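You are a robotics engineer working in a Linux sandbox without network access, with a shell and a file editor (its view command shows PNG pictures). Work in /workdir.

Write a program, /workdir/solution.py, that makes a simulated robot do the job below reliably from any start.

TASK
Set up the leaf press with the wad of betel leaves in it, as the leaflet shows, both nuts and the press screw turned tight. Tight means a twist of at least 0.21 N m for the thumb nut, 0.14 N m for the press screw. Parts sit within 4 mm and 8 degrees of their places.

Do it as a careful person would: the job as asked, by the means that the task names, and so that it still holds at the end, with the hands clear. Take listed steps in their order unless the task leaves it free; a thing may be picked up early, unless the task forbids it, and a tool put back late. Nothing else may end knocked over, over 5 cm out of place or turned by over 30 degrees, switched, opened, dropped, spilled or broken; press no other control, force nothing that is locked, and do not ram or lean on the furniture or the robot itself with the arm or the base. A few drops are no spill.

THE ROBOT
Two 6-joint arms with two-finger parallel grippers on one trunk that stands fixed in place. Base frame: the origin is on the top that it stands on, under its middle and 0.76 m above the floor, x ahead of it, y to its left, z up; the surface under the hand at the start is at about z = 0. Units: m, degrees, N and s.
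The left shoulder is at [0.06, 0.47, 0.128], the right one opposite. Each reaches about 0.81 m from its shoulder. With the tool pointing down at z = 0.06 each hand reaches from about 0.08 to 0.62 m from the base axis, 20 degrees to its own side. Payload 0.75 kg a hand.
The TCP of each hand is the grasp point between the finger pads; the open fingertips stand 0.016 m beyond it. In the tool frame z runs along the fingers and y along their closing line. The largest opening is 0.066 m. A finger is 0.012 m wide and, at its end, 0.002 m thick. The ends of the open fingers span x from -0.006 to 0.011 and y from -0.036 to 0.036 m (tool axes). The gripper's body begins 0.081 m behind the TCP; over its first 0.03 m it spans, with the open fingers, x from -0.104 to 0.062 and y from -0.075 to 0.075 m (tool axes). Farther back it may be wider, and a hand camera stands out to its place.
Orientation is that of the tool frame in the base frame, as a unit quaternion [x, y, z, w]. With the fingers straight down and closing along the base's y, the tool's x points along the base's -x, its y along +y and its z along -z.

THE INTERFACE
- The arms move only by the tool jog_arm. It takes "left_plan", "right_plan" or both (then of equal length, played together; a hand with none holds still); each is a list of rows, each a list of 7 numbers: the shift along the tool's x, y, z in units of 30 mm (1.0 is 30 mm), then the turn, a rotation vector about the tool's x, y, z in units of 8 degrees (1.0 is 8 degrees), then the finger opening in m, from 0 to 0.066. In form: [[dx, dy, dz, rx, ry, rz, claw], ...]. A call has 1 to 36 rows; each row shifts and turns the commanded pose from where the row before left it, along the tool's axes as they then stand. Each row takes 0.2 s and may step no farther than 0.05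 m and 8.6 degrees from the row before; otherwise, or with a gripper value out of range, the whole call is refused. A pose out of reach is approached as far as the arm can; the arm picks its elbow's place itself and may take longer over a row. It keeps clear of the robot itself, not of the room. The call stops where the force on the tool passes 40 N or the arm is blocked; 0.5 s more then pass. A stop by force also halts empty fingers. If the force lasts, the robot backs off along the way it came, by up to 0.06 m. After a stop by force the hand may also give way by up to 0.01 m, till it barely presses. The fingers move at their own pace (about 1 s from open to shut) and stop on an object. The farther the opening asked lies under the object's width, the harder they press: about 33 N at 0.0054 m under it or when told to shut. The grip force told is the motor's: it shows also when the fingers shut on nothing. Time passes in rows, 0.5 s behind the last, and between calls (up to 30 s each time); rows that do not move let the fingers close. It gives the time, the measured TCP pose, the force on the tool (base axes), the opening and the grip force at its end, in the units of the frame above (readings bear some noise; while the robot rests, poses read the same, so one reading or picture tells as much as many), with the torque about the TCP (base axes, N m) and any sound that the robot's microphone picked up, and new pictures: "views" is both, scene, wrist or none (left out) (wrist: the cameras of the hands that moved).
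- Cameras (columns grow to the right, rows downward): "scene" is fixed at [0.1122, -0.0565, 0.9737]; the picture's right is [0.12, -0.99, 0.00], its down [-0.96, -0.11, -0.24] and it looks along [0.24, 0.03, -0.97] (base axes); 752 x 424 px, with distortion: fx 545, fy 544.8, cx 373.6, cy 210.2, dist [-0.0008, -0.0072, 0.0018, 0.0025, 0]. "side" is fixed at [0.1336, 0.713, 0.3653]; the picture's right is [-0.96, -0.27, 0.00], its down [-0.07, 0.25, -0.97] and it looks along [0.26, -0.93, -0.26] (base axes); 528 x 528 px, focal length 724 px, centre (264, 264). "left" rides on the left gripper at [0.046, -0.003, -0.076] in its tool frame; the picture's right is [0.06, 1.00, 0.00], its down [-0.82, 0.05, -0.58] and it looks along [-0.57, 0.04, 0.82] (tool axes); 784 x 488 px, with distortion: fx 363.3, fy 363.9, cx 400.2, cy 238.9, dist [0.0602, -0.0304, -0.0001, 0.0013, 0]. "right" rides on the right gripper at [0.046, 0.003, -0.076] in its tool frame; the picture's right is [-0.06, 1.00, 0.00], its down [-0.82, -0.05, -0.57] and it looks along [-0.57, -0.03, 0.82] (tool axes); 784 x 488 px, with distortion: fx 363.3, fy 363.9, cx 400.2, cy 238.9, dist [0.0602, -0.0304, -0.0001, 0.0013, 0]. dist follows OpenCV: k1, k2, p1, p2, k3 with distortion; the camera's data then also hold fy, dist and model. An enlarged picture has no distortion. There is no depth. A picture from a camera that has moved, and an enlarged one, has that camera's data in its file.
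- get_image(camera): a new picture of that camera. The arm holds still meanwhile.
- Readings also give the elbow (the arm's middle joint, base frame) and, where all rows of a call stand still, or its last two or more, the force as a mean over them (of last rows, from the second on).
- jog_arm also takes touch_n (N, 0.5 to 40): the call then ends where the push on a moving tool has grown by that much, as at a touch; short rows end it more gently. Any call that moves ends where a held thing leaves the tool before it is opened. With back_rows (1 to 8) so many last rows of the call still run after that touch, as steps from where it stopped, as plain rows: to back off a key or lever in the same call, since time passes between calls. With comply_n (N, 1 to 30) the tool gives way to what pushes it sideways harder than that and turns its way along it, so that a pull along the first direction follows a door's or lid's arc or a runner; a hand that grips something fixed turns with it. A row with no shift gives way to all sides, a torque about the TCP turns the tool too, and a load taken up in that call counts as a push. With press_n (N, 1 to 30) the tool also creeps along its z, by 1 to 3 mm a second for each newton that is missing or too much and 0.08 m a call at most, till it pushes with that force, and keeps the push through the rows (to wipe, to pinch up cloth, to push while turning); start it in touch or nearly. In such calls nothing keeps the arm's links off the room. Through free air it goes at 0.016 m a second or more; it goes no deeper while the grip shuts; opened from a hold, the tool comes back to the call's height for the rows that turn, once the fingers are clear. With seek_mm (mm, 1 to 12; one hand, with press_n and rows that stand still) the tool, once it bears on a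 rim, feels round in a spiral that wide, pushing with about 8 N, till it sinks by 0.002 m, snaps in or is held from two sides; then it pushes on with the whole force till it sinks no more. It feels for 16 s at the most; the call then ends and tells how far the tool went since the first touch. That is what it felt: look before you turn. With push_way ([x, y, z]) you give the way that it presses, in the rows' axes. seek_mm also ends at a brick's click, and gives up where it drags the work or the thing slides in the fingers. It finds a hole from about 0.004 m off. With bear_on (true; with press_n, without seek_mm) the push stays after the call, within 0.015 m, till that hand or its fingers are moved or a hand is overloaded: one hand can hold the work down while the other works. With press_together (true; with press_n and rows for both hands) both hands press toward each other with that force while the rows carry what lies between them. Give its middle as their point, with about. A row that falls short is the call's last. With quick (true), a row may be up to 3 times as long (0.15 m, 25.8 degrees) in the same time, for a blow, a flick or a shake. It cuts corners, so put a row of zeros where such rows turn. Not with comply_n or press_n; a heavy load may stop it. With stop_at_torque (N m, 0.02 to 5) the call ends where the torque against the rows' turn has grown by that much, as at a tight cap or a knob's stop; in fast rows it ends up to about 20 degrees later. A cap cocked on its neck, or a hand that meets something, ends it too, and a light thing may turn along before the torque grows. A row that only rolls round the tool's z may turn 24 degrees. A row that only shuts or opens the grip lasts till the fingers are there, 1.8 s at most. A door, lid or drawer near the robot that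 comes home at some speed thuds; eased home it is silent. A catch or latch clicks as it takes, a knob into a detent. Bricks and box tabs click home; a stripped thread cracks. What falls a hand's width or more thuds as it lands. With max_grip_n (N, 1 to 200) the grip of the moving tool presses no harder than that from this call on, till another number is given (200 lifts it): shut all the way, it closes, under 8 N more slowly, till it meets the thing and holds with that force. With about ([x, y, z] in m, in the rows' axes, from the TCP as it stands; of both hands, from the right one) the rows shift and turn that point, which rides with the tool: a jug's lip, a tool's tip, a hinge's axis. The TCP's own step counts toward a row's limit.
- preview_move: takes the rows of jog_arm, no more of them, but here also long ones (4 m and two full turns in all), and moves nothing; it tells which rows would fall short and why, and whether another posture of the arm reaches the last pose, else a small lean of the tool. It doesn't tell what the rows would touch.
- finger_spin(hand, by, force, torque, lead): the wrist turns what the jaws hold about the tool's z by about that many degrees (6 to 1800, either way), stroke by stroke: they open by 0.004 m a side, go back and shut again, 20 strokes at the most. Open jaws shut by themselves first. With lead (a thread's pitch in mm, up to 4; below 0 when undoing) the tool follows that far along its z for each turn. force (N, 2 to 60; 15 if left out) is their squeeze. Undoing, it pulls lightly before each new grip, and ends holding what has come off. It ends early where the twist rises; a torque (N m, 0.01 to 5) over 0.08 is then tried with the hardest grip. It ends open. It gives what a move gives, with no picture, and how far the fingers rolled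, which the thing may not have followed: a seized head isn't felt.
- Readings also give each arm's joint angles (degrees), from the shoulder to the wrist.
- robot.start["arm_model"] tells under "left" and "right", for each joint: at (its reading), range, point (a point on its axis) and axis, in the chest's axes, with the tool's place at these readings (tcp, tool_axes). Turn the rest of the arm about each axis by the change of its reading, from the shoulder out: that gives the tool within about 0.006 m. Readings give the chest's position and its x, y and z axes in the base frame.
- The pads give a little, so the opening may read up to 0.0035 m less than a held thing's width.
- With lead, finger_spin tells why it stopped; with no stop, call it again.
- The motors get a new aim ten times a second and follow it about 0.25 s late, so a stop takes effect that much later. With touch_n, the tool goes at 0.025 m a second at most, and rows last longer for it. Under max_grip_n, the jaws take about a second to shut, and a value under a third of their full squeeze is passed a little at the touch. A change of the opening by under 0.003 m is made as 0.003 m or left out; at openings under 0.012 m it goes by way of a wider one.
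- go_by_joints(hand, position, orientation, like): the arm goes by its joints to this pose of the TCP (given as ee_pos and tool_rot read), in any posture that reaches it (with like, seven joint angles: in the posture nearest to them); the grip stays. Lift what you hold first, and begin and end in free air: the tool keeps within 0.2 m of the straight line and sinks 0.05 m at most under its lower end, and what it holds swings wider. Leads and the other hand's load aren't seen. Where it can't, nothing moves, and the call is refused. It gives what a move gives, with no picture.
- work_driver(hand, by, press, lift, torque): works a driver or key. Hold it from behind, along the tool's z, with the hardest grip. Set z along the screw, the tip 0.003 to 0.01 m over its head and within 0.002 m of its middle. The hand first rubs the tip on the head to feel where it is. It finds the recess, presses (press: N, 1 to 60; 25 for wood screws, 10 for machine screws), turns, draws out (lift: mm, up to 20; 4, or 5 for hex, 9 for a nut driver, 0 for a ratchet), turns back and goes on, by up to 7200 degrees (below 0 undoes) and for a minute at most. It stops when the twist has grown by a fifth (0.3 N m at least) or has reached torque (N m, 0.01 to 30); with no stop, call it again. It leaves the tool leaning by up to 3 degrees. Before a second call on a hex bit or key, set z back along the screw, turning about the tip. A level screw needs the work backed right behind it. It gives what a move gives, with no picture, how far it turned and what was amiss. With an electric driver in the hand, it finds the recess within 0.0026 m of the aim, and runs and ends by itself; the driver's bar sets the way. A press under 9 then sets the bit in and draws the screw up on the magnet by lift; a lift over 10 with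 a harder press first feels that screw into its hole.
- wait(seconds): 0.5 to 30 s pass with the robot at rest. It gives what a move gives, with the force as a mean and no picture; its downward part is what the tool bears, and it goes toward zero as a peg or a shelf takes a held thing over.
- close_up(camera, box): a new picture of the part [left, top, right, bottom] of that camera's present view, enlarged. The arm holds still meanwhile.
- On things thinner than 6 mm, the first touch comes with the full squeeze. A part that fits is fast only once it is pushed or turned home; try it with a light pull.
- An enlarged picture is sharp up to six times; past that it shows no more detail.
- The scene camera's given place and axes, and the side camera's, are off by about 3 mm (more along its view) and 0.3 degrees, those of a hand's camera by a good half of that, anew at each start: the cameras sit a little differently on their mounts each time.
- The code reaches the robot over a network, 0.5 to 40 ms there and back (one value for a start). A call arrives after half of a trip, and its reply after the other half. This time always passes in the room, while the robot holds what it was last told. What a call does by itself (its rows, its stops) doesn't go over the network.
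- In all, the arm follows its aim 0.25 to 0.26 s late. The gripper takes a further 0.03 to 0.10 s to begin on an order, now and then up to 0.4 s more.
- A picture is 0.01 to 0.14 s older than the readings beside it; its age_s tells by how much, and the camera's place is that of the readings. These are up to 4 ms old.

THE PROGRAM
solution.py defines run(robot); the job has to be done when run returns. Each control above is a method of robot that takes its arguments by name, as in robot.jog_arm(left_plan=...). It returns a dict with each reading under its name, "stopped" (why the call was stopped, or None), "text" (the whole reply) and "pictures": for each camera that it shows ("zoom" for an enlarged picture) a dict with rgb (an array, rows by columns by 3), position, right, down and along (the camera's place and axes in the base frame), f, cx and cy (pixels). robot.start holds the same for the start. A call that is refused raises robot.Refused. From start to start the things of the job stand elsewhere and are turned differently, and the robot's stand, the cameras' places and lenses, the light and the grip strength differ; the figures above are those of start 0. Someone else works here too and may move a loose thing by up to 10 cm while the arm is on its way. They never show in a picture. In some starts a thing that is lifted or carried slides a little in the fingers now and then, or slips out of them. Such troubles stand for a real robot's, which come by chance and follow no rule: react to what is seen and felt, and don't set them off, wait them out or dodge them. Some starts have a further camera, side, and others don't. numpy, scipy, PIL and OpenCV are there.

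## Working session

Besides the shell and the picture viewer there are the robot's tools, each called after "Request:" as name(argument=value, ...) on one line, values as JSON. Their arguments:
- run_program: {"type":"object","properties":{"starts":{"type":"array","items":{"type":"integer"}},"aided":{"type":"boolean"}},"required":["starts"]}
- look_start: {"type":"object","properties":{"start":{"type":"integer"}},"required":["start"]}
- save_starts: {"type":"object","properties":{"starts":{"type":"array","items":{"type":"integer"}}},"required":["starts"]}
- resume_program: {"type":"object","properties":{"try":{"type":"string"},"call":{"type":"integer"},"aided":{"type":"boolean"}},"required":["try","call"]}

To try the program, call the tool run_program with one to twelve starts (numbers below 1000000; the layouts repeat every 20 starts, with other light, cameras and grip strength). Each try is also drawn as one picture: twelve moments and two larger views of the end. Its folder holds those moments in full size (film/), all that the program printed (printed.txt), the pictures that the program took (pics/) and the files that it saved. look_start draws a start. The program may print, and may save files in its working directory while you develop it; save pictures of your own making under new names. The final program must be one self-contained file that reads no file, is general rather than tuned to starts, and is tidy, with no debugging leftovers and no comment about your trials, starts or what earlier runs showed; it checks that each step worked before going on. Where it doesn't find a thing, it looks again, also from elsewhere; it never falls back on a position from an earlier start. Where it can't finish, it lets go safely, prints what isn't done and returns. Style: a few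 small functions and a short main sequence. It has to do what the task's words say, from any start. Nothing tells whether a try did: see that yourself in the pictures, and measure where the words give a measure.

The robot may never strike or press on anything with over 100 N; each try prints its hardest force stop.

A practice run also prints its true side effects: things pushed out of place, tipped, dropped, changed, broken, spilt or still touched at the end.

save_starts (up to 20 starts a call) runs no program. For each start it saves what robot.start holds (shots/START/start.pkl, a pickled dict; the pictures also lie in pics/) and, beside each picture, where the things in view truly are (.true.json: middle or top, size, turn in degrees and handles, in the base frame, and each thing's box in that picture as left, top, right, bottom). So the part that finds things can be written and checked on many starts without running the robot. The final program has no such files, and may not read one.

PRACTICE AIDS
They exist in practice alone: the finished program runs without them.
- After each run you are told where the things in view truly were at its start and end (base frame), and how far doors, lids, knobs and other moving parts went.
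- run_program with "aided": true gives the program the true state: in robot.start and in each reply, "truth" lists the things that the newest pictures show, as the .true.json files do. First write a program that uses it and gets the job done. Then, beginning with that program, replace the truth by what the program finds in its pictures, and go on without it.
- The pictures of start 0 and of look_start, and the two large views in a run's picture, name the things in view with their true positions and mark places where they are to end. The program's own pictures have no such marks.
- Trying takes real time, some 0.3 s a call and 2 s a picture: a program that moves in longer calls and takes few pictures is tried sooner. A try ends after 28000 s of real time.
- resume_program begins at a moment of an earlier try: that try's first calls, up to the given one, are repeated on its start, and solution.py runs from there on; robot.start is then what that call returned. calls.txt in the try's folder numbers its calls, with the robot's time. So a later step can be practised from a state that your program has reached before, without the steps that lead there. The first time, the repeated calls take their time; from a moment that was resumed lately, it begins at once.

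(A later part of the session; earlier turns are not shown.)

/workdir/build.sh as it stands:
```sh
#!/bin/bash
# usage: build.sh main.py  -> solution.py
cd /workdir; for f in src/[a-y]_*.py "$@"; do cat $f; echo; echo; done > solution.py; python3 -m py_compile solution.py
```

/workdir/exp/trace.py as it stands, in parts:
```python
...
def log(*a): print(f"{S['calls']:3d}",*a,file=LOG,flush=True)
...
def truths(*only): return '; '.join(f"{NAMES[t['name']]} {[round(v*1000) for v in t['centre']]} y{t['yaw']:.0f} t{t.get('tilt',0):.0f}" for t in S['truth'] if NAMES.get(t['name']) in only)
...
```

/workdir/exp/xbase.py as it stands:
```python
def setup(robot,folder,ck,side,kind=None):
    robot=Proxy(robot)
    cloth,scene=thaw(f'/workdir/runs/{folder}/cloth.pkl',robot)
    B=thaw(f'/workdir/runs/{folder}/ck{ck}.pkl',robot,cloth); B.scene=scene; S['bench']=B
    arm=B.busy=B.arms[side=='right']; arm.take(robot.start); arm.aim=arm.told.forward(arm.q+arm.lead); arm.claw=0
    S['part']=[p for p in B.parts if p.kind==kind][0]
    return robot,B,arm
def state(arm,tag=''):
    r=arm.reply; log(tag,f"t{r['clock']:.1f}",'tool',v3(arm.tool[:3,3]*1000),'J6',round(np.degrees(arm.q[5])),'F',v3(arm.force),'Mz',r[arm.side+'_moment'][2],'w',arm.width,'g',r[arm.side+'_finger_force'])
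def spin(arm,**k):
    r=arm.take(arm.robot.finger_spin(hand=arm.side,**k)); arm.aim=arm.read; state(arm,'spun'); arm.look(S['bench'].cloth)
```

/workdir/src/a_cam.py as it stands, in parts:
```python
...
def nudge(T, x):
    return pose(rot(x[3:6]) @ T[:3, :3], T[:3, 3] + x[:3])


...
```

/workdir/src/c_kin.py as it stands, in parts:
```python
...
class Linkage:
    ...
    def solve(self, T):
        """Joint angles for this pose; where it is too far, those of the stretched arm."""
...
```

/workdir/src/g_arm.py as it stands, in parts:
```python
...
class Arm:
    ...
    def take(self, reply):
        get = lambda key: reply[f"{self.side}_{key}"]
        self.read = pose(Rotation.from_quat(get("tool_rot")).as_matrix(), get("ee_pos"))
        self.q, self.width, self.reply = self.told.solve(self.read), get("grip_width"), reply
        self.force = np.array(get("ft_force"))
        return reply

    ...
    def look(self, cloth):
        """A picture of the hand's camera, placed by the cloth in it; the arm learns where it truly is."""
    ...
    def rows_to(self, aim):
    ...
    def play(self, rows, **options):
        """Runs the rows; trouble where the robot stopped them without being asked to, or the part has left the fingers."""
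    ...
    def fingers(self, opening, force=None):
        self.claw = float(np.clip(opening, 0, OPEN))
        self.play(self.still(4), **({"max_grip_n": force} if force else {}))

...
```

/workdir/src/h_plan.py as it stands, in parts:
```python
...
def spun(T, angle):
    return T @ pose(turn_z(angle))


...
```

```bash
cd /workdir && cat > exp/x1.py <<'EOF'
def roll(arm,to,step=24,**k):
    a=to-np.degrees(arm.told.solve(arm.aim)[5]); n=int(abs(a)/step)+1
    rows=[[0,0,0,0,0,a/n/8,arm.claw]]*n
    arm.aim=spun(arm.aim,np.radians(a))
    r=arm.take(arm.robot.jog_arm(right_plan=[[float(v) for v in x] for x in rows],**k))
    if r['stopped']: arm.aim=arm.read
    return r['stopped']
def run(robot):
    S['spun']=1
    robot,B,arm=setup(robot,'019_start21',275,'right','nut')
    state(arm,'start'); arm.look(B.cloth)
    arm.play(arm.rows_to(nudge(arm.aim,np.array([-.001,-.002,.003,0,0,0])))); state(arm,'relaxed')
    for i in range(8):
        arm.fingers(.036); roll(arm,-150); state(arm,'back')
        arm.fingers(0,20); state(arm,'shut')
        s=roll(arm,150,stop_at_torque=.12); state(arm,'turned')
        arm.look(B.cloth); log(truths('frame','crossbar'))
        if s and i>1: break
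    for t in (.2,.3):
        arm.fingers(.036); roll(arm,-60); arm.fingers(0,200); state(arm,'shut')
        s=roll(arm,0,3,stop_at_torque=t); state(arm,'final'); arm.look(B.cloth); log(truths('frame','crossbar'))
EOF
./build.sh exp/trace.py exp/xbase.py exp/x1.py
```

```text
(no output)
```

Request:
resume_program(try="019_start21", call=323, aided=true)

```text
start 21: the program ran to its end; ended at 515 s after 52 calls; force stops 0; side effects: press nut0 is still touched; picture: runs/021_start21/film.png
truly, at the start (base frame, m): leaf press frame middle [0.248, 0.055, 0.072], turned -96.0 degrees; juice beaker middle [0.17, 0.271, 0.034], turned -171.0 degrees; strainer basket middle [0.265, 0.208, 0.033], turned -23.0 degrees; betel leaf wad middle [0.355, 0.25, 0.017], turned -90.0 degrees; piston middle [0.44, 0.214, 0.03], turned -7.0 degrees; crossbar middle [0.248, -0.137, 0.015], turned 95.0 degrees; thumb nut middle [0.346, -0.171, 0.015], turned 7.0 degrees; thumb nut middle [0.401, -0.073, 0.01], turned -13.0 degrees; press screw middle [0.318, -0.087, 0.02], turned -78.0 degrees; strainer board middle [0.305, 0.25, 0.004], turned -90.0 degrees; crossbar board middle [0.305, -0.132, 0.017], turned -91.0 degrees; fresh betel leaf middle [0.347, 0.416, 0.005], its own corners [[0.309, 0.455, 0.005], [0.295, 0.406, 0.006], [0.352, 0.39, 0.005], [0.366, 0.437, 0.004]], 100% lying open; steel cup of fennel seeds middle [0.33, -0.25, 0.02], turned -90.0 degrees; fresh betel leaf middle [0.271, 0.455, 0.005], its own corners [[0.247, 0.398, 0.004], [0.305, 0.404, 0.005], [0.275, 0.52, 0.004], [0.271, 0.52, 0.004]], 100% lying open; steel thali middle [0.32, 0.46, 0.012], turned -90.0 degrees; steel cup of rock sugar middle [0.42, -0.255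, 0.02], turned -90.0 degrees
truly, at the end (base frame, m): leaf press frame middle [0.253, 0.051, 0.072], turned -101.0 degrees; juice beaker middle [0.253, 0.051, 0.042], turned -128.0 degrees; strainer basket middle [0.253, 0.052, 0.063], turned -28.0 degrees; piston middle [0.254, 0.051, 0.082], turned -32.0 degrees; crossbar middle [0.253, 0.051, 0.124], turned -102.0 degrees; thumb nut middle [0.241, -0.01, 0.134], turned 18.0 degrees; thumb nut middle [0.401, -0.073, 0.01], turned -13.0 degrees; press screw middle [0.316, -0.088, 0.02], turned -119.0 degrees; crossbar board middle [0.304, -0.132, 0.017], turned -91.0 degrees; fresh betel leaf middle [0.271, 0.455, 0.005], its own corners [[0.247, 0.398, 0.004], [0.305, 0.404, 0.005], [0.275, 0.52, 0.004], [0.271, 0.52, 0.004]], 100% lying open; steel thali middle [0.32, 0.46, 0.012], turned -90.0 degrees; fresh betel leaf middle [0.349, 0.494, 0.005], its own corners [[0.291, 0.511, 0.004], [0.306, 0.452, 0.006], [0.362, 0.462, 0.005], [0.345, 0.529, 0.004]], 100% lying open; fresh betel leaf middle [0.347, 0.416, 0.005], its own corners [[0.309, 0.455, 0.005], [0.295, 0.406, 0.006], [0.352, 0.39, 0.005], [0.366, 0.437, 0.004]], 100% lying open; steel cup of fennel seeds middle [0.33, -0.25, 0.02], turned -90.0 degrees; strainer board middle [0.305, 0.25, 0.004], turned -90.0 degrees; steel cup of rock sugar middle [0.42, -0.255, 0.02], turned -90.0 degrees
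```

```bash
cd /workdir; d=$(ls -d runs/* | tail -1); echo $d; grep -v "fingers " $d/log.txt | sed 's/; nut \[401.*//' | cut -c1-250
```

```text
runs/021_start21
  0 start t415.5 tool [234.7 -0.4 155.8] J6 138 F [2.0 6.2 11.0] Mz 0.04 w 0.0254 g 15.9
  1   look r run learnt [-0.5 0.3 -0.2][0.1 0.4 -0.1] | nut [241, -6, 141] y39 t0
  2 relaxed t416.6 tool [234.2 -0.1 155.6] J6 138 F [3.9 7.9 8.4] Mz 0.06 w 0.0254 g 15.6
  4 back t421.4 tool [232.7 -3.0 149.6] J6 -149 F [1.1 2.6 0.5] Mz -0.07 w 0.0363 g 0.1
  5 shut t423.2 tool [231.7 -2.5 149.4] J6 -150 F [-0.6 1.4 0.8] Mz -0.05 w 0.0269 g 18.2
  6 turned t428.3 tool [234.2 -1.1 148.9] J6 149 F [-1.9 -3.5 0.8] Mz 0.1 w 0.0254 g 18.9
  7   look r run learnt [0.0 -0.1 0.1][0.1 -0.0 0.2] | nut [241, -8, 141] y121 t0
  7 frame [250, 53, 72] y-98 t0; crossbar [250, 54, 124] y-99 t0
  9 back t433.2 tool [233.5 -4.3 148.4] J6 -149 F [-2.1 -4.1 -1.0] Mz -0.07 w 0.0363 g 0.0
 10 shut t434.9 tool [232.4 -3.8 148.3] J6 -150 F [-0.3 -1.3 0.1] Mz 0.0 w 0.0269 g 17.9
 11 turned t438.8 tool [234.6 -4.0 147.8] J6 149 F [0.0 -2.5 0.6] Mz 0.11 w 0.0269 g 17.5
 12   look r run learnt [-0.1 -0.0 0.0][-0.0 0.0 0.1] | nut [241, -9, 139] y179 t0
 12 frame [251, 53, 72] y-99 t0; crossbar [251, 54, 124] y-99 t0
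 14 back t443.7 tool [234.0 -4.8 147.3] J6 -149 F [1.3 2.1 0.1] Mz -0.08 w 0.0359 g 0.0
 15 shut t445.4 tool [233.4 -3.1 147.0] J6 -150 F [0.7 1.8 0.3] Mz -0.1 w 0.0269 g 17.9
 16 turned t450.6 tool [233.6 -0.7 146.7] J6 149 F [-0.2 1.8 -0.8] Mz 0.11 w 0.025 g 19.0
 17   look r run learnt [0.2 0.0 0.1][0.0 0.0 -0.1] | nut [241, -9, 139] y-105 t0
 17 frame [251, 52, 72] y-99 t0; crossbar [251, 53, 124] y-100 t0
 19 back t455.4 tool [232.6 -3.5 147.2] J6 -149 F [1.8 4.6 1.1] Mz -0.07 w 0.0363 g 0.0
 20 shut t457.1 tool [233.5 -3.8 147.2] J6 -150 F [3.0 8.4 3.6] Mz -0.04 w 0.0269 g 17.4
 21 turned t461.5 tool [234.4 -3.3 146.6] J6 149 F [-1.1 -5.7 0.3] Mz 0.07 w 0.0269 g 17.2
 22   look r run learnt [0.0 -0.1 0.0][-0.0 0.0 -0.1] | nut [241, -9, 137] y-44 t0
 22 frame [251, 52, 72] y-99 t0; crossbar [251, 53, 124] y-100 t0
 24 back t466.4 tool [233.6 -5.0 147.2] J6 -149 F [-1.3 -0.7 -1.3] Mz -0.09 w 0.0359 g 0.0
 25 shut t468.1 tool [233.0 -4.5 147.0] J6 -150 F [1.0 2.9 0.6] Mz -0.04 w 0.0269 g 17.5
 26 turned t472.8 tool [234.8 -7.9 146.6] J6 149 F [-0.4 -3.5 0.3] Mz 0.12 w 0.0254 g 17.7
 27   look r run learnt [0.1 -0.0 -0.1][-0.0 -0.0 -0.0] | nut [241, -10, 136] y31 t0
 27 frame [253, 51, 72] y-101 t0; crossbar [253, 51, 124] y-101 t0
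 29 back t478.2 tool [234.7 -4.1 147.0] J6 -149 F [2.2 4.9 0.8] Mz -0.08 w 0.0363 g 0.1
 30 shut t479.9 tool [234.6 -4.1 146.4] J6 -150 F [4.6 11.3 4.0] Mz 0.09 w 0.0265 g 18.7
 31 turned t483.2 tool [233.7 -2.9 146.0] J6 150 F [-0.8 -1.7 0.8] Mz 0.12 w 0.0261 g 17.5
 32   look r run learnt [-0.0 0.1 0.1][0.0 -0.0 -0.0] | nut [241, -10, 135] y88 t0
 32 frame [253, 51, 72] y-101 t0; crossbar [253, 51, 124] y-101 t0
 34 back t488.2 tool [233.6 -4.6 146.9] J6 -149 F [-0.6 -3.1 -2.1] Mz -0.09 w 0.0363 g 0.0
 35 shut t490.1 tool [233.3 -4.8 147.0] J6 -150 F [-1.6 -4.2 -0.6] Mz 0.0 w 0.0269 g 18.5
 36 turned t494.9 tool [234.2 -4.4 146.5] J6 149 F [0.8 -1.4 -0.1] Mz 0.09 w 0.0269 g 17.6
 37   look r run learnt [-0.1 -0.1 -0.0][-0.0 0.0 0.0] | nut [241, -10, 134] y151 t0
 37 frame [253, 51, 72] y-101 t0; crossbar [253, 51, 124] y-101 t0
 39 back t499.8 tool [233.8 -4.3 146.8] J6 -149 F [0.6 1.0 -0.4] Mz -0.05 w 0.0359 g 0.1
 40 shut t501.5 tool [234.1 -4.4 146.9] J6 -150 F [1.8 3.3 0.6] Mz -0.14 w 0.0254 g 19.0
 41    ! jog_arm {'stop_at_torque': 0.12} {'stopped': 'stopped in row 7 (right hand): the torque grew by the amount asked; the commanded pose is now the measured one', 'stopped in row 7 (right hand)': 'the torque grew by the amount asked; the command
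 41 turned t504.7 tool [232.9 -4.5 146.6] J6 -23 F [-1.2 -0.5 1.0] Mz -0.35 w 0.0254 g 19.6
 42   look r run learnt [0.9 0.1 0.2][-0.0 -0.3 -0.3] | nut [241, -10, 134] y22 t0
 42 frame [253, 51, 72] y-101 t0; crossbar [253, 51, 124] y-101 t0
 45 shut t509.0 tool [234.3 -4.4 146.8] J6 -60 F [-1.7 -4.5 -0.2] Mz 0.03 w 0.0254 g 33.5
 46    ! jog_arm {'stop_at_torque': 0.2} {'stopped': 'stopped in row 3 (right hand): the torque grew by the amount asked; the commanded pose is now the measured one', 'stopped in row 3 (right hand)': 'the torque grew by the amount asked; the commande
 46 final t510.0 tool [234.3 -4.3 146.8] J6 -60 F [1.8 4.5 4.3] Mz -0.06 w 0.0254 g 33.0
 47   look r run learnt [-0.3 0.1 -0.1][0.0 -0.2 0.2] | nut [241, -10, 134] y19 t0
 47 frame [253, 51, 72] y-101 t0; crossbar [253, 51, 124] y-102 t0
 50 shut t514.1 tool [234.1 -4.6 146.6] J6 -60 F [0.9 1.6 0.9] Mz 0.08 w 0.0254 g 33.6
 51    ! jog_arm {'stop_at_torque': 0.3} {'stopped': 'stopped in row 3 (right hand): the torque grew by the amount asked; the commanded pose is now the measured one', 'stopped in row 3 (right hand)': 'the torque grew by the amount asked; the commande
 51 final t515.1 tool [234.1 -4.4 146.6] J6 -59 F [1.4 3.6 3.4] Mz -0.16 w 0.025 g 33.0
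 52   look r run learnt [-0.2 0.0 -0.1][-0.0 -0.0 0.0] | nut [241, -10, 134] y18 t0
 52 frame [253, 51, 72] y-101 t0; crossbar [253, 51, 124] y-102 t0
```

```bash
cd /workdir && ls && wc -l src/* exp/* && cat build.sh rs lg py
```

```text
__pycache__
build.sh
dev.py
exp
lg
mont.py
pics
py
rs
runs
shots
solution.py
src
start0
t_cal1.py
t_cal2.py
t_det.py
t_det2.py
t_dim.py
t_dim2.py
t_dim3.py
t_fin.py
t_fin2.py
t_hy.py
t_learn.py
t_loc.py
t_mask.py
t_plan.py
t_reach.py
t_reach2.py
t_scr.py
t_why.py
t_why2.py
tab.py
v
   103 src/a_cam.py
   112 src/b_map.py
    40 src/c_kin.py
    83 src/d_shape.py
    41 src/e_parts.py
   187 src/f_find.py
    65 src/f_fit.py
    43 src/f_room.py
   217 src/g_arm.py
   169 src/h_plan.py
   177 src/i_bench.py
   147 src/j_job.py
    18 exp/calib.py
    25 exp/collect.py
    15 exp/common.py
   123 exp/phys.py
    22 exp/phys2.py
   110 exp/phys_job.py
    41 exp/servo.py
    46 exp/servo2.py
    18 exp/servo3.py
     9 exp/t1.py
   107 exp/trace.py
    21 exp/x1.py
    11 exp/xbase.py
  1950 total
#!/bin/bash
# usage: build.sh main.py  -> solution.py
cd /workdir; for f in src/[a-y]_*.py "$@"; do cat $f; echo; echo; done > solution.py; python3 -m py_compile solution.py
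#!/bin/bash
# usage: rs run call   (build for resume)
cd /workdir; echo "RESUME=('$1',$2)" > /tmp/resume.py; ./build.sh exp/trace.py /tmp/resume.py
#!/bin/bash
# usage: lg run from to
grep -v "! jog_arm {[^}]*} {\"[a-z]* joints allow a turn about the tool's z of\": \[[-0-9., ]*\]}$" /workdir/runs/$1/log.txt | awk -v a=${2:-0} -v b=${3:-99999} '$1+0>=a && $1+0<=b' | grep -v "${SKIP:-zzzz}" | sed "s/\"[a-z]* joints allow a turn about the tool's z of\": \[[-0-9., ]*\]//" | cut -c1-${W:-230}
#!/bin/bash
cd /workdir; PYTHONPATH=/workdir:$PYTHONPATH exec python3 "$@"
```

```bash
cd /workdir && cat src/a_cam.py src/b_map.py src/c_kin.py src/d_shape.py
```

```text
import copy

import numpy as np
import cv2
from scipy.optimize import least_squares
from scipy.spatial.transform import Rotation

UP = np.array([0.0, 0.0, 1.0])


def unit(v):
    v = np.asarray(v, float)
    return v / np.linalg.norm(v, axis=-1, keepdims=True)


def rot(v):
    return cv2.Rodrigues(np.asarray(v, float))[0]


def rotvec(R):
    return Rotation.from_matrix(R).as_rotvec()


def pose(R=None, p=(0, 0, 0)):
    T = np.eye(4)
    T[:3, :3] = np.eye(3) if R is None else R
    T[:3, 3] = p
    return T


def inv(T):
    return pose(T[:3, :3].T, -T[:3, :3].T @ T[:3, 3])


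def apply(T, P):
    return np.asarray(P) @ T[:3, :3].T + T[:3, 3]


def nudge(T, x):
    return pose(rot(x[3:6]) @ T[:3, :3], T[:3, 3] + x[:3])


def blur(img, sigma):
    return cv2.GaussianBlur(img, (0, 0), sigma)


def disc(r):
    return cv2.getStructuringElement(cv2.MORPH_ELLIPSE, (2 * r + 1, 2 * r + 1))


def grey_of(rgb):
    """The colour that a grey of middle brightness has in this picture."""
    c = np.log(blur(rgb.astype(np.float32), 1.5)[::4, ::4].reshape(-1, 3) + 8)
    c = c[c[:, 1] > np.percentile(c[:, 1], 35)]
    tint = c - c[:, 1:2]
    middle = np.median(tint, axis=0)
    for width in (0.15, 0.1, 0.07, 0.07):
        middle = np.average(tint, axis=0, weights=np.exp(-0.5 * ((tint - middle) ** 2).sum(axis=1) / width ** 2) + 1e-9)
    return np.exp(middle + np.percentile(c[:, 1], 35))


class View:
    """A picture without distortion, and the camera's pose T."""

    def __init__(self, pic, white=None):
        self.K = np.array([[pic["f"], 0, pic["cx"]], [0, pic.get("fy", pic["f"]), pic["cy"]], [0, 0, 1.0]])
        self.rgb = np.ascontiguousarray(pic["rgb"])
        self.free = np.full(self.rgb.shape[:2], 255, np.uint8)
        if "dist" in pic:
            self.rgb, self.free = (cv2.undistort(a, self.K, np.asarray(pic["dist"], float)) for a in (self.rgb, self.free))
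        self.free = cv2.erode(self.free, disc(3), borderValue=0)
        axes = np.array([pic["right"], pic["down"], pic["along"]], float).T
        self.T = self.told = pose(Rotation.from_matrix(axes).as_matrix(), pic["position"])
        self.white = grey_of(self.rgb) if white is None else white
        self.slopes = self.greens = None

    @property
    def eye(self):
        return self.T[:3, 3]

    def shows(self, point, border=0):
        uv = self.project(point)
        return bool(np.all(uv > border) and np.all(uv < np.array(self.free.shape[::-1]) - border))

    def project(self, P, T=None):
        q = apply(inv(self.T if T is None else T), P)
        return (q[..., :2] / np.maximum(q[..., 2:], 1e-3)) * self.K[[0, 1], [0, 1]] + self.K[:2, 2]

    def cover(self, P, margin, T=None):
        """Takes the convex outline of these points out of the usable part of the picture."""
        hull = cv2.convexHull(np.clip(self.project(P, T), -9000, 9000).astype(np.int32))
        cv2.fillConvexPoly(self.free, hull, 0)
        cv2.polylines(self.free, [hull], True, 0, max(1, int(2 * margin)))

    def ortho(self, img, corner, size, step, z=0.0, T=None):
        Ti = inv(self.T if T is None else T)
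        plane = np.array([[step, 0, corner[0]], [0, step, corner[1]], [0, 0, z], [0, 0, 1]])
        return cv2.warpPerspective(img, self.K @ Ti[:3] @ plane, size, flags=cv2.INTER_LINEAR | cv2.WARP_INVERSE_MAP)


def gap(A, B):
    """Shift and turn that take pose B to pose A."""
    return np.r_[A[:3, 3] - B[:3, 3], rotvec(A[:3, :3] @ B[:3, :3].T)]
def pattern(rgb, ok, fine, wide):
    """Band-passed brightness with even contrast, blind to light, colour cast and what is not ok."""
    w = ok.astype(np.float32)
    g = np.log(rgb.astype(np.float32).mean(axis=2) + 12)
    mean = lambda a, s: blur(a * w, s) / (blur(w, s) + 1e-4)
    band = (mean(g, fine) - mean(g, wide)) * w
    energy = np.sqrt(mean(band * band, 2 * wide))
    return band / (energy + 0.03), energy


def peak(score):
    """Place (column, row) and height of the highest score, between pixels; None if it lies on the border."""
    _, top, _, (u, v) = cv2.minMaxLoc(score)
    if not (0 < u < score.shape[1] - 1 and 0 < v < score.shape[0] - 1):
        return None
    s = score[v - 1:v + 2, u - 1:u + 2].astype(float)
    g = np.array([s[1, 2] - s[1, 0], s[2, 1] - s[0, 1]]) / 2
    xy = (s[2, 2] + s[0, 0] - s[0, 2] - s[2, 0]) / 4
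    H = np.array([[s[1, 0] + s[1, 2] - 2 * top, xy], [xy, s[0, 1] + s[2, 1] - 2 * top]])
    sharp = np.linalg.eigvalsh(-H)
    if sharp[0] < 0.12 * sharp[1] or sharp[1] <= 0:
        return None
    return np.array([u, v]) - np.clip(np.linalg.solve(H, g), -1, 1), top


class Cloth:
    """The table top as the scene camera shows it; a hand camera finds its true pose on this pattern."""
    CORNER, SIZE, STEP = (-0.06, -0.56), (780, 1120), 0.001

    def __init__(self, views, things):
        total, weight = 0, 1e-6
        for view in views:
            w = (cv2.erode(self.flat(view, view.free), disc(1)) == 255) * view.K[0, 0] ** 6
            total, weight = total + self.flat(view, view.rgb) * w[..., None], weight + w
        self.rgb = (total / weight[..., None]).astype(np.uint8)
        self.ok = weight > 1
        bare = copy.copy(views[0])
        bare.free = bare.free.copy()
        for thing in things:
            for piece in thing.shape.pieces:
                bare.cover(apply(thing.T, piece), 2)
        self.ok &= ~self.plain() & (self.flat(bare, bare.free) == 255)
        small = cv2.resize(self.rgb, None, fx=0.5, fy=0.5, interpolation=cv2.INTER_AREA)
        self.layers = {1: (pattern(self.rgb, self.ok, 1.0, 4)[0], self.ok),
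                       2: (pattern(small, self.ok[::2, ::2], 1.0, 6)[0], self.ok[::2, ::2])}

    def plain(self):
        """Where large things without the pattern lie: boards, plates, the leaflet, the arms."""
        rough = pattern(self.rgb, self.ok, 0.8, 2)[1]
        calm = cv2.morphologyEx((rough < 0.3 * np.median(rough[self.ok])).astype(np.uint8), cv2.MORPH_OPEN, disc(2))
        mask = np.zeros_like(calm)
        for outline in cv2.findContours(calm, cv2.RETR_EXTERNAL, cv2.CHAIN_APPROX_SIMPLE)[0]:
            if cv2.contourArea(outline) > 500:
                cv2.drawContours(mask, [outline], -1, 1, -1)
        return cv2.dilate(cv2.morphologyEx(mask, cv2.MORPH_CLOSE, disc(20)), disc(10)) > 0

    def flat(self, view, img):
        return view.ortho(img, self.CORNER, self.SIZE, self.STEP)

    def matches(self, view, T, level, half, reach, least):
        """Pairs of a point on the table and the pixel that shows it."""
        ref, ref_ok = self.layers[level]
        step = self.STEP * level
        corner = np.array(self.CORNER) + (level - 1) * self.STEP / 2
        soft = blur(view.rgb, max(0.3, 0.4 * step * view.K[0, 0] / T[2, 3] * 0.8))
        img = view.ortho(soft, corner, ref.shape[::-1], step, T=T)
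        ok = view.ortho(view.free, corner, ref.shape[::-1], step, T=T) == 255
        v, u = np.mgrid[:ref.shape[0], :ref.shape[1]]
        dx, dy = corner[0] + u * step - T[0, 3], corner[1] + v * step - T[1, 3]
        ok &= (np.hypot(dx, dy) < 2.2 * T[2, 3]) & (dx * T[0, 2] + dy * T[1, 2] > T[2, 3] * T[2, 2])
        cur, energy = pattern(img, ok, 1.0, 2 + 2 * level)
        full = cv2.blur((ok & ref_ok if reach < 8 else ok).astype(np.float32), (2 * half + 1,) * 2) > (0.97 if level == 1 else 0.75)
        use = full & (energy > 0.035)
        apart = max(half // 2, int(np.sqrt(use.sum() / 260)))
        m, points, pixels = half + reach, [], []
        for r, c in zip(*np.nonzero(use & (u % apart == 0) & (v % apart == 0))):
            if m <= r < ref.shape[0] - m and m <= c < ref.shape[1] - m:
                found = peak(cv2.matchTemplate(ref[r - m:r + m + 1, c - m:c + m + 1],
                                               cur[r - half:r + half + 1, c - half:c + half + 1], cv2.TM_CCOEFF_NORMED))
                if found and found[1] > least:
                    points.append([*(corner + (found[0] - reach + (c, r)) * step), 0])
                    pixels.append([*(corner + np.array([c, r]) * step), 0])
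        return np.reshape(points, (-1, 3)), view.project(np.reshape(pixels, (-1, 3)), T)

    def turn_to_fit(self, view, guess):
        """Pairs of points and pixels that agree on one turn of the camera, from a guess that may be some degrees off."""
        P, uv = self.matches(view, guess, 2, 10, int(np.clip(120 * guess[2, 3], 16, 32)), 0.45)
        rays = unit(np.c_[(uv - view.K[:2, 2]) / view.K[[0, 1], [0, 1]], np.ones(len(uv))]) @ guess[:3, :3].T
        aims, best = unit(P - guess[:3, 3]), []
        for pair in np.random.default_rng(0).integers(len(P), size=(150, 2)) if len(P) else ():
            if rays[pair[0]] @ rays[pair[1]] < 0.995:
                turn = Rotation.align_vectors(aims[pair], rays[pair])[0]
                agree = np.flatnonzero(np.linalg.norm(turn.apply(rays) - aims, axis=1) < 0.025)
                if len(agree) > len(best) and turn.magnitude() < 0.25:
                    best = agree
        return P[best], uv[best]

    def locate(self, view, guess, rough):
        """The camera's true pose, its covariance and the number of spots that bear it out; None if lost."""
        stages = [(0.002, 2, 8, 6), (0.001, 1, 11, 4)] * rough + [(0.0005, 1, 11, 3), (0.0002, 0, 0, 0)]
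        x, (P, uv) = np.zeros(6), self.turn_to_fit(view, guess) if rough else self.matches(view, guess, 1, 11, 6, 0.6)
        for noise, level, half, reach in stages:
            if len(P) < 6:
                return None
            scale = view.K[0, 0] * noise / np.linalg.norm(P - guess[:3, 3], axis=1)[:, None]
            miss = lambda x: np.r_[((view.project(P, nudge(guess, x)) - uv) / scale).ravel(), x[:3] / 0.012, x[3:] / 0.15]
            result = least_squares(miss, x, loss="cauchy", x_scale=0.01)
            x = result.x
            if level:
                P, uv = self.matches(view, nudge(guess, x), level, half, reach, 0.6)
        good = (np.linalg.norm(result.fun[:-6].reshape(-1, 2), axis=1) < 2.5).sum()
        return (nudge(guess, x), 9 * np.linalg.inv(result.jac.T @ result.jac), good) if good >= 10 else None
def turn_z(a):
    return np.array([[np.cos(a), -np.sin(a), 0], [np.sin(a), np.cos(a), 0], [0, 0, 1]])


def turn_y(a):
    return np.array([[np.cos(a), 0, np.sin(a)], [0, 1, 0], [-np.sin(a), 0, np.cos(a)]])


class Linkage:
    """The arm's kinematics in radians, with the elbow up and the wrist bent one way.
    errors: of the six joints' zeros, of the shoulder's place and tilt, and of the hand's place on the wrist."""
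    UPPER, FORE, HAND = np.array([0.0595, 0, 0.3]), 0.3, 0.1997
    KINK = np.arctan2(UPPER[0], UPPER[2])
    LIMITS = np.radians([[-170, -100, 14, -165, 12, -168], [170, 68, 170, 165, 123, 168]])

    def __init__(self, shoulder, errors=np.zeros(14)):
        self.shoulder, self.errors = shoulder, errors
        self.base = pose(rot([*errors[9:11], 0]), shoulder + errors[6:9])
        self.hand = errors[11:] + UP * self.HAND

    def forward(self, q):
        q = q + self.errors[:6]
        waist = turn_z(q[0])
        fore = waist @ turn_y(q[1] + q[2]) @ turn_z(q[3])
        R = fore @ turn_y(q[4]) @ turn_z(q[5])
        return self.base @ pose(R, waist @ turn_y(q[1]) @ self.UPPER + fore[:, 2] * self.FORE + R @ self.hand)

    def solve(self, T):
        """Joint angles for this pose; where it is too far, those of the stretched arm."""
        T = inv(self.base) @ T
        w, upper = T[:3, 3] - T[:3, :3] @ self.hand, np.linalg.norm(self.UPPER)
        bend = np.arccos(min(1, max(-1, (w @ w - upper ** 2 - self.FORE ** 2) / (2 * upper * self.FORE))))
        lean = np.arctan2(np.hypot(*w[:2]), w[2]) - np.arctan2(self.FORE * np.sin(bend), upper + self.FORE * np.cos(bend))
        q = [np.arctan2(w[1], w[0]), lean - self.KINK, bend + self.KINK]
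        M = (turn_z(q[0]) @ turn_y(q[1] + q[2])).T @ T[:3, :3]
        return np.array(q + [np.arctan2(M[1, 2], M[0, 2]), np.arctan2(np.hypot(*M[:2, 2]), M[2, 2]), np.arctan2(M[2, 1], -M[2, 0])]) - self.errors[:6]

    def spare(self, q):
        """How far each joint is from its nearer limit."""
        return np.minimum(q - self.LIMITS[0], self.LIMITS[1] - q)
class Shape:
    """Turned pieces (x of the axis, outline of (radius, z) points) and boxes (lowest corner, highest corner), in mm.
    From the height dark on, edges show only against the background."""

    def __init__(self, turned, boxes=(), dark=1000):
        self.dark = dark / 1000
        self.turned = [(x / 1000, np.array(outline, float) / 1000) for x, outline in turned]
        self.boxes = np.array(boxes, float).reshape(-1, 2, 3) / 1000
        self.tables = []
        for _, outline in self.turned:
            table = np.zeros((1200, 200), np.uint8)
            cv2.fillPoly(table, [np.round((outline + (0, 0.1)) * 4000).astype(np.int32)], 1)
            self.tables.append(cv2.erode(table, disc(1)) > 0)
        self.skin, self.pieces = np.vstack(self.surfaces(0.001)), self.surfaces(0.006)
        self.points = np.vstack(self.pieces)
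        self.middle = UP * self.points[:, 2].max() / 2

    def surfaces(self, spacing):
        """Points all over each piece."""
        pieces = []
        for x, outline in self.turned:
            a = np.linspace(0, 2 * np.pi, 8 + int(2 * np.pi * outline[:, 0].max() / spacing))
            r, z = np.vstack([outline[:1]] + [between(p, q, spacing) for p, q in zip(outline, outline[1:])]).T
            pieces.append(np.c_[x + np.outer(r, np.cos(a)).ravel(), np.outer(r, np.sin(a)).ravel(), np.repeat(z, len(a))])
        return pieces + [frustum((*lo[:2], *hi[:2], lo[2]), (*lo[:2], *hi[:2], hi[2]), spacing) for lo, hi in self.boxes]

    def inside(self, P):
        row = np.clip((P[..., 2] + 0.1) * 4000 + 0.5, 0, 1199).astype(int)
        hit = np.zeros(P.shape[:-1], bool)
        for (x, _), table in zip(self.turned, self.tables):
            hit |= table[row, np.minimum(np.hypot(P[..., 0] - x, P[..., 1]) * 4000 + 0.5, 199).astype(int)]
        for lo, hi in self.boxes:
            hit |= ((P > lo + 3e-4) & (P < hi - 3e-4)).all(axis=-1)
        return hit

    def hides(self, P, eye, reach=0.09):
        steps = 0.0008 + reach * np.linspace(0, 1, 48) ** 1.6
        return self.inside(P[:, None] + unit(eye - P)[:, None] * steps[:, None]).any(axis=1)

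    def edges(self, eye, spacing):
        """Points on the edges and outlines that the eye sees, and their tangents."""
        points, tangents, lines = [], [], []
        for x, outline in self.turned:
            to_eye = eye - (x, 0, 0)
            for i in np.flatnonzero(outline[:, 0] > 0):
                r, z = outline[i]
                a = np.linspace(0, 2 * np.pi, max(12, int(2 * np.pi * r / spacing)), endpoint=False)
                if z >= self.dark and r > 0.01:
                    out = to_eye[0] * np.cos(a) + to_eye[1] * np.sin(a) - r
                    before, after = (dz * out > dr * (to_eye[2] - z) for dr, dz in np.diff(outline[i - 1:i + 2], axis=0))
                    a = a[before != after]
                points.append(np.c_[x + r * np.cos(a), r * np.sin(a), z + 0 * a])
                tangents.append(np.c_[-np.sin(a), np.cos(a), 0 * a])
            for (r0, z0), (r1, z1) in zip(outline, outline[1:]):
                if z1 - z0 > 0.003 and r0 > 0:
                    c = (r0 + (r1 - r0) * (to_eye[2] - z0) / (z1 - z0)) / (np.hypot(*to_eye[:2]) + 1e-9)
                    for a in np.arctan2(to_eye[1], to_eye[0]) + np.arccos(np.clip(c, -1, 1)) * np.array([1, -1] if abs(c) < 1 else []):
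                        lines.append([(x + r * np.cos(a), r * np.sin(a), z) for r, z in ((r0, z0), (r1, z1))])
        for (x0, y0, z0), (x1, y1, z1) in self.boxes:
            ring = [(x1, y1), (x0, y1), (x0, y0), (x1, y0), (x1, y1)]
            for a, b in zip(ring, ring[1:]):
                lines += [[(*a, z0), (*b, z0)], [(*a, z1), (*b, z1)], [(*a, z0), (*a, z1)]]
        for a, b in np.array(lines):
            n = max(1, int(np.linalg.norm(b - a) / spacing))
            points.append(a + (b - a) * ((np.arange(n) + 0.5) / n)[:, None])
            tangents.append(np.tile(unit(b - a), (n, 1)))
        points, tangents = np.vstack(points), np.vstack(tangents)
        seen = ~self.hides(points, eye)
        return points[seen], tangents[seen]


def between(a, b, spacing):
    a, b = np.asarray(a, float), np.asarray(b, float)
    return np.linspace(a, b, 2 + int(np.abs(b - a).max() / spacing))


def frustum(first, last, spacing):
    """Points on the body between two level rectangles, each given as (x0, y0, x1, y1, z)."""
    points, layers = [], between(first, last, spacing)
    for i, (x0, y0, x1, y1, z) in enumerate(layers):
        grid = np.stack(np.meshgrid(between(x0, x1, spacing), between(y0, y1, spacing), z), axis=-1)[:, :, 0]
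        points += [grid.reshape(-1, 3)] if i in (0, len(layers) - 1) else [grid[0], grid[-1], grid[:, 0], grid[:, -1]]
    return np.vstack(points)
```

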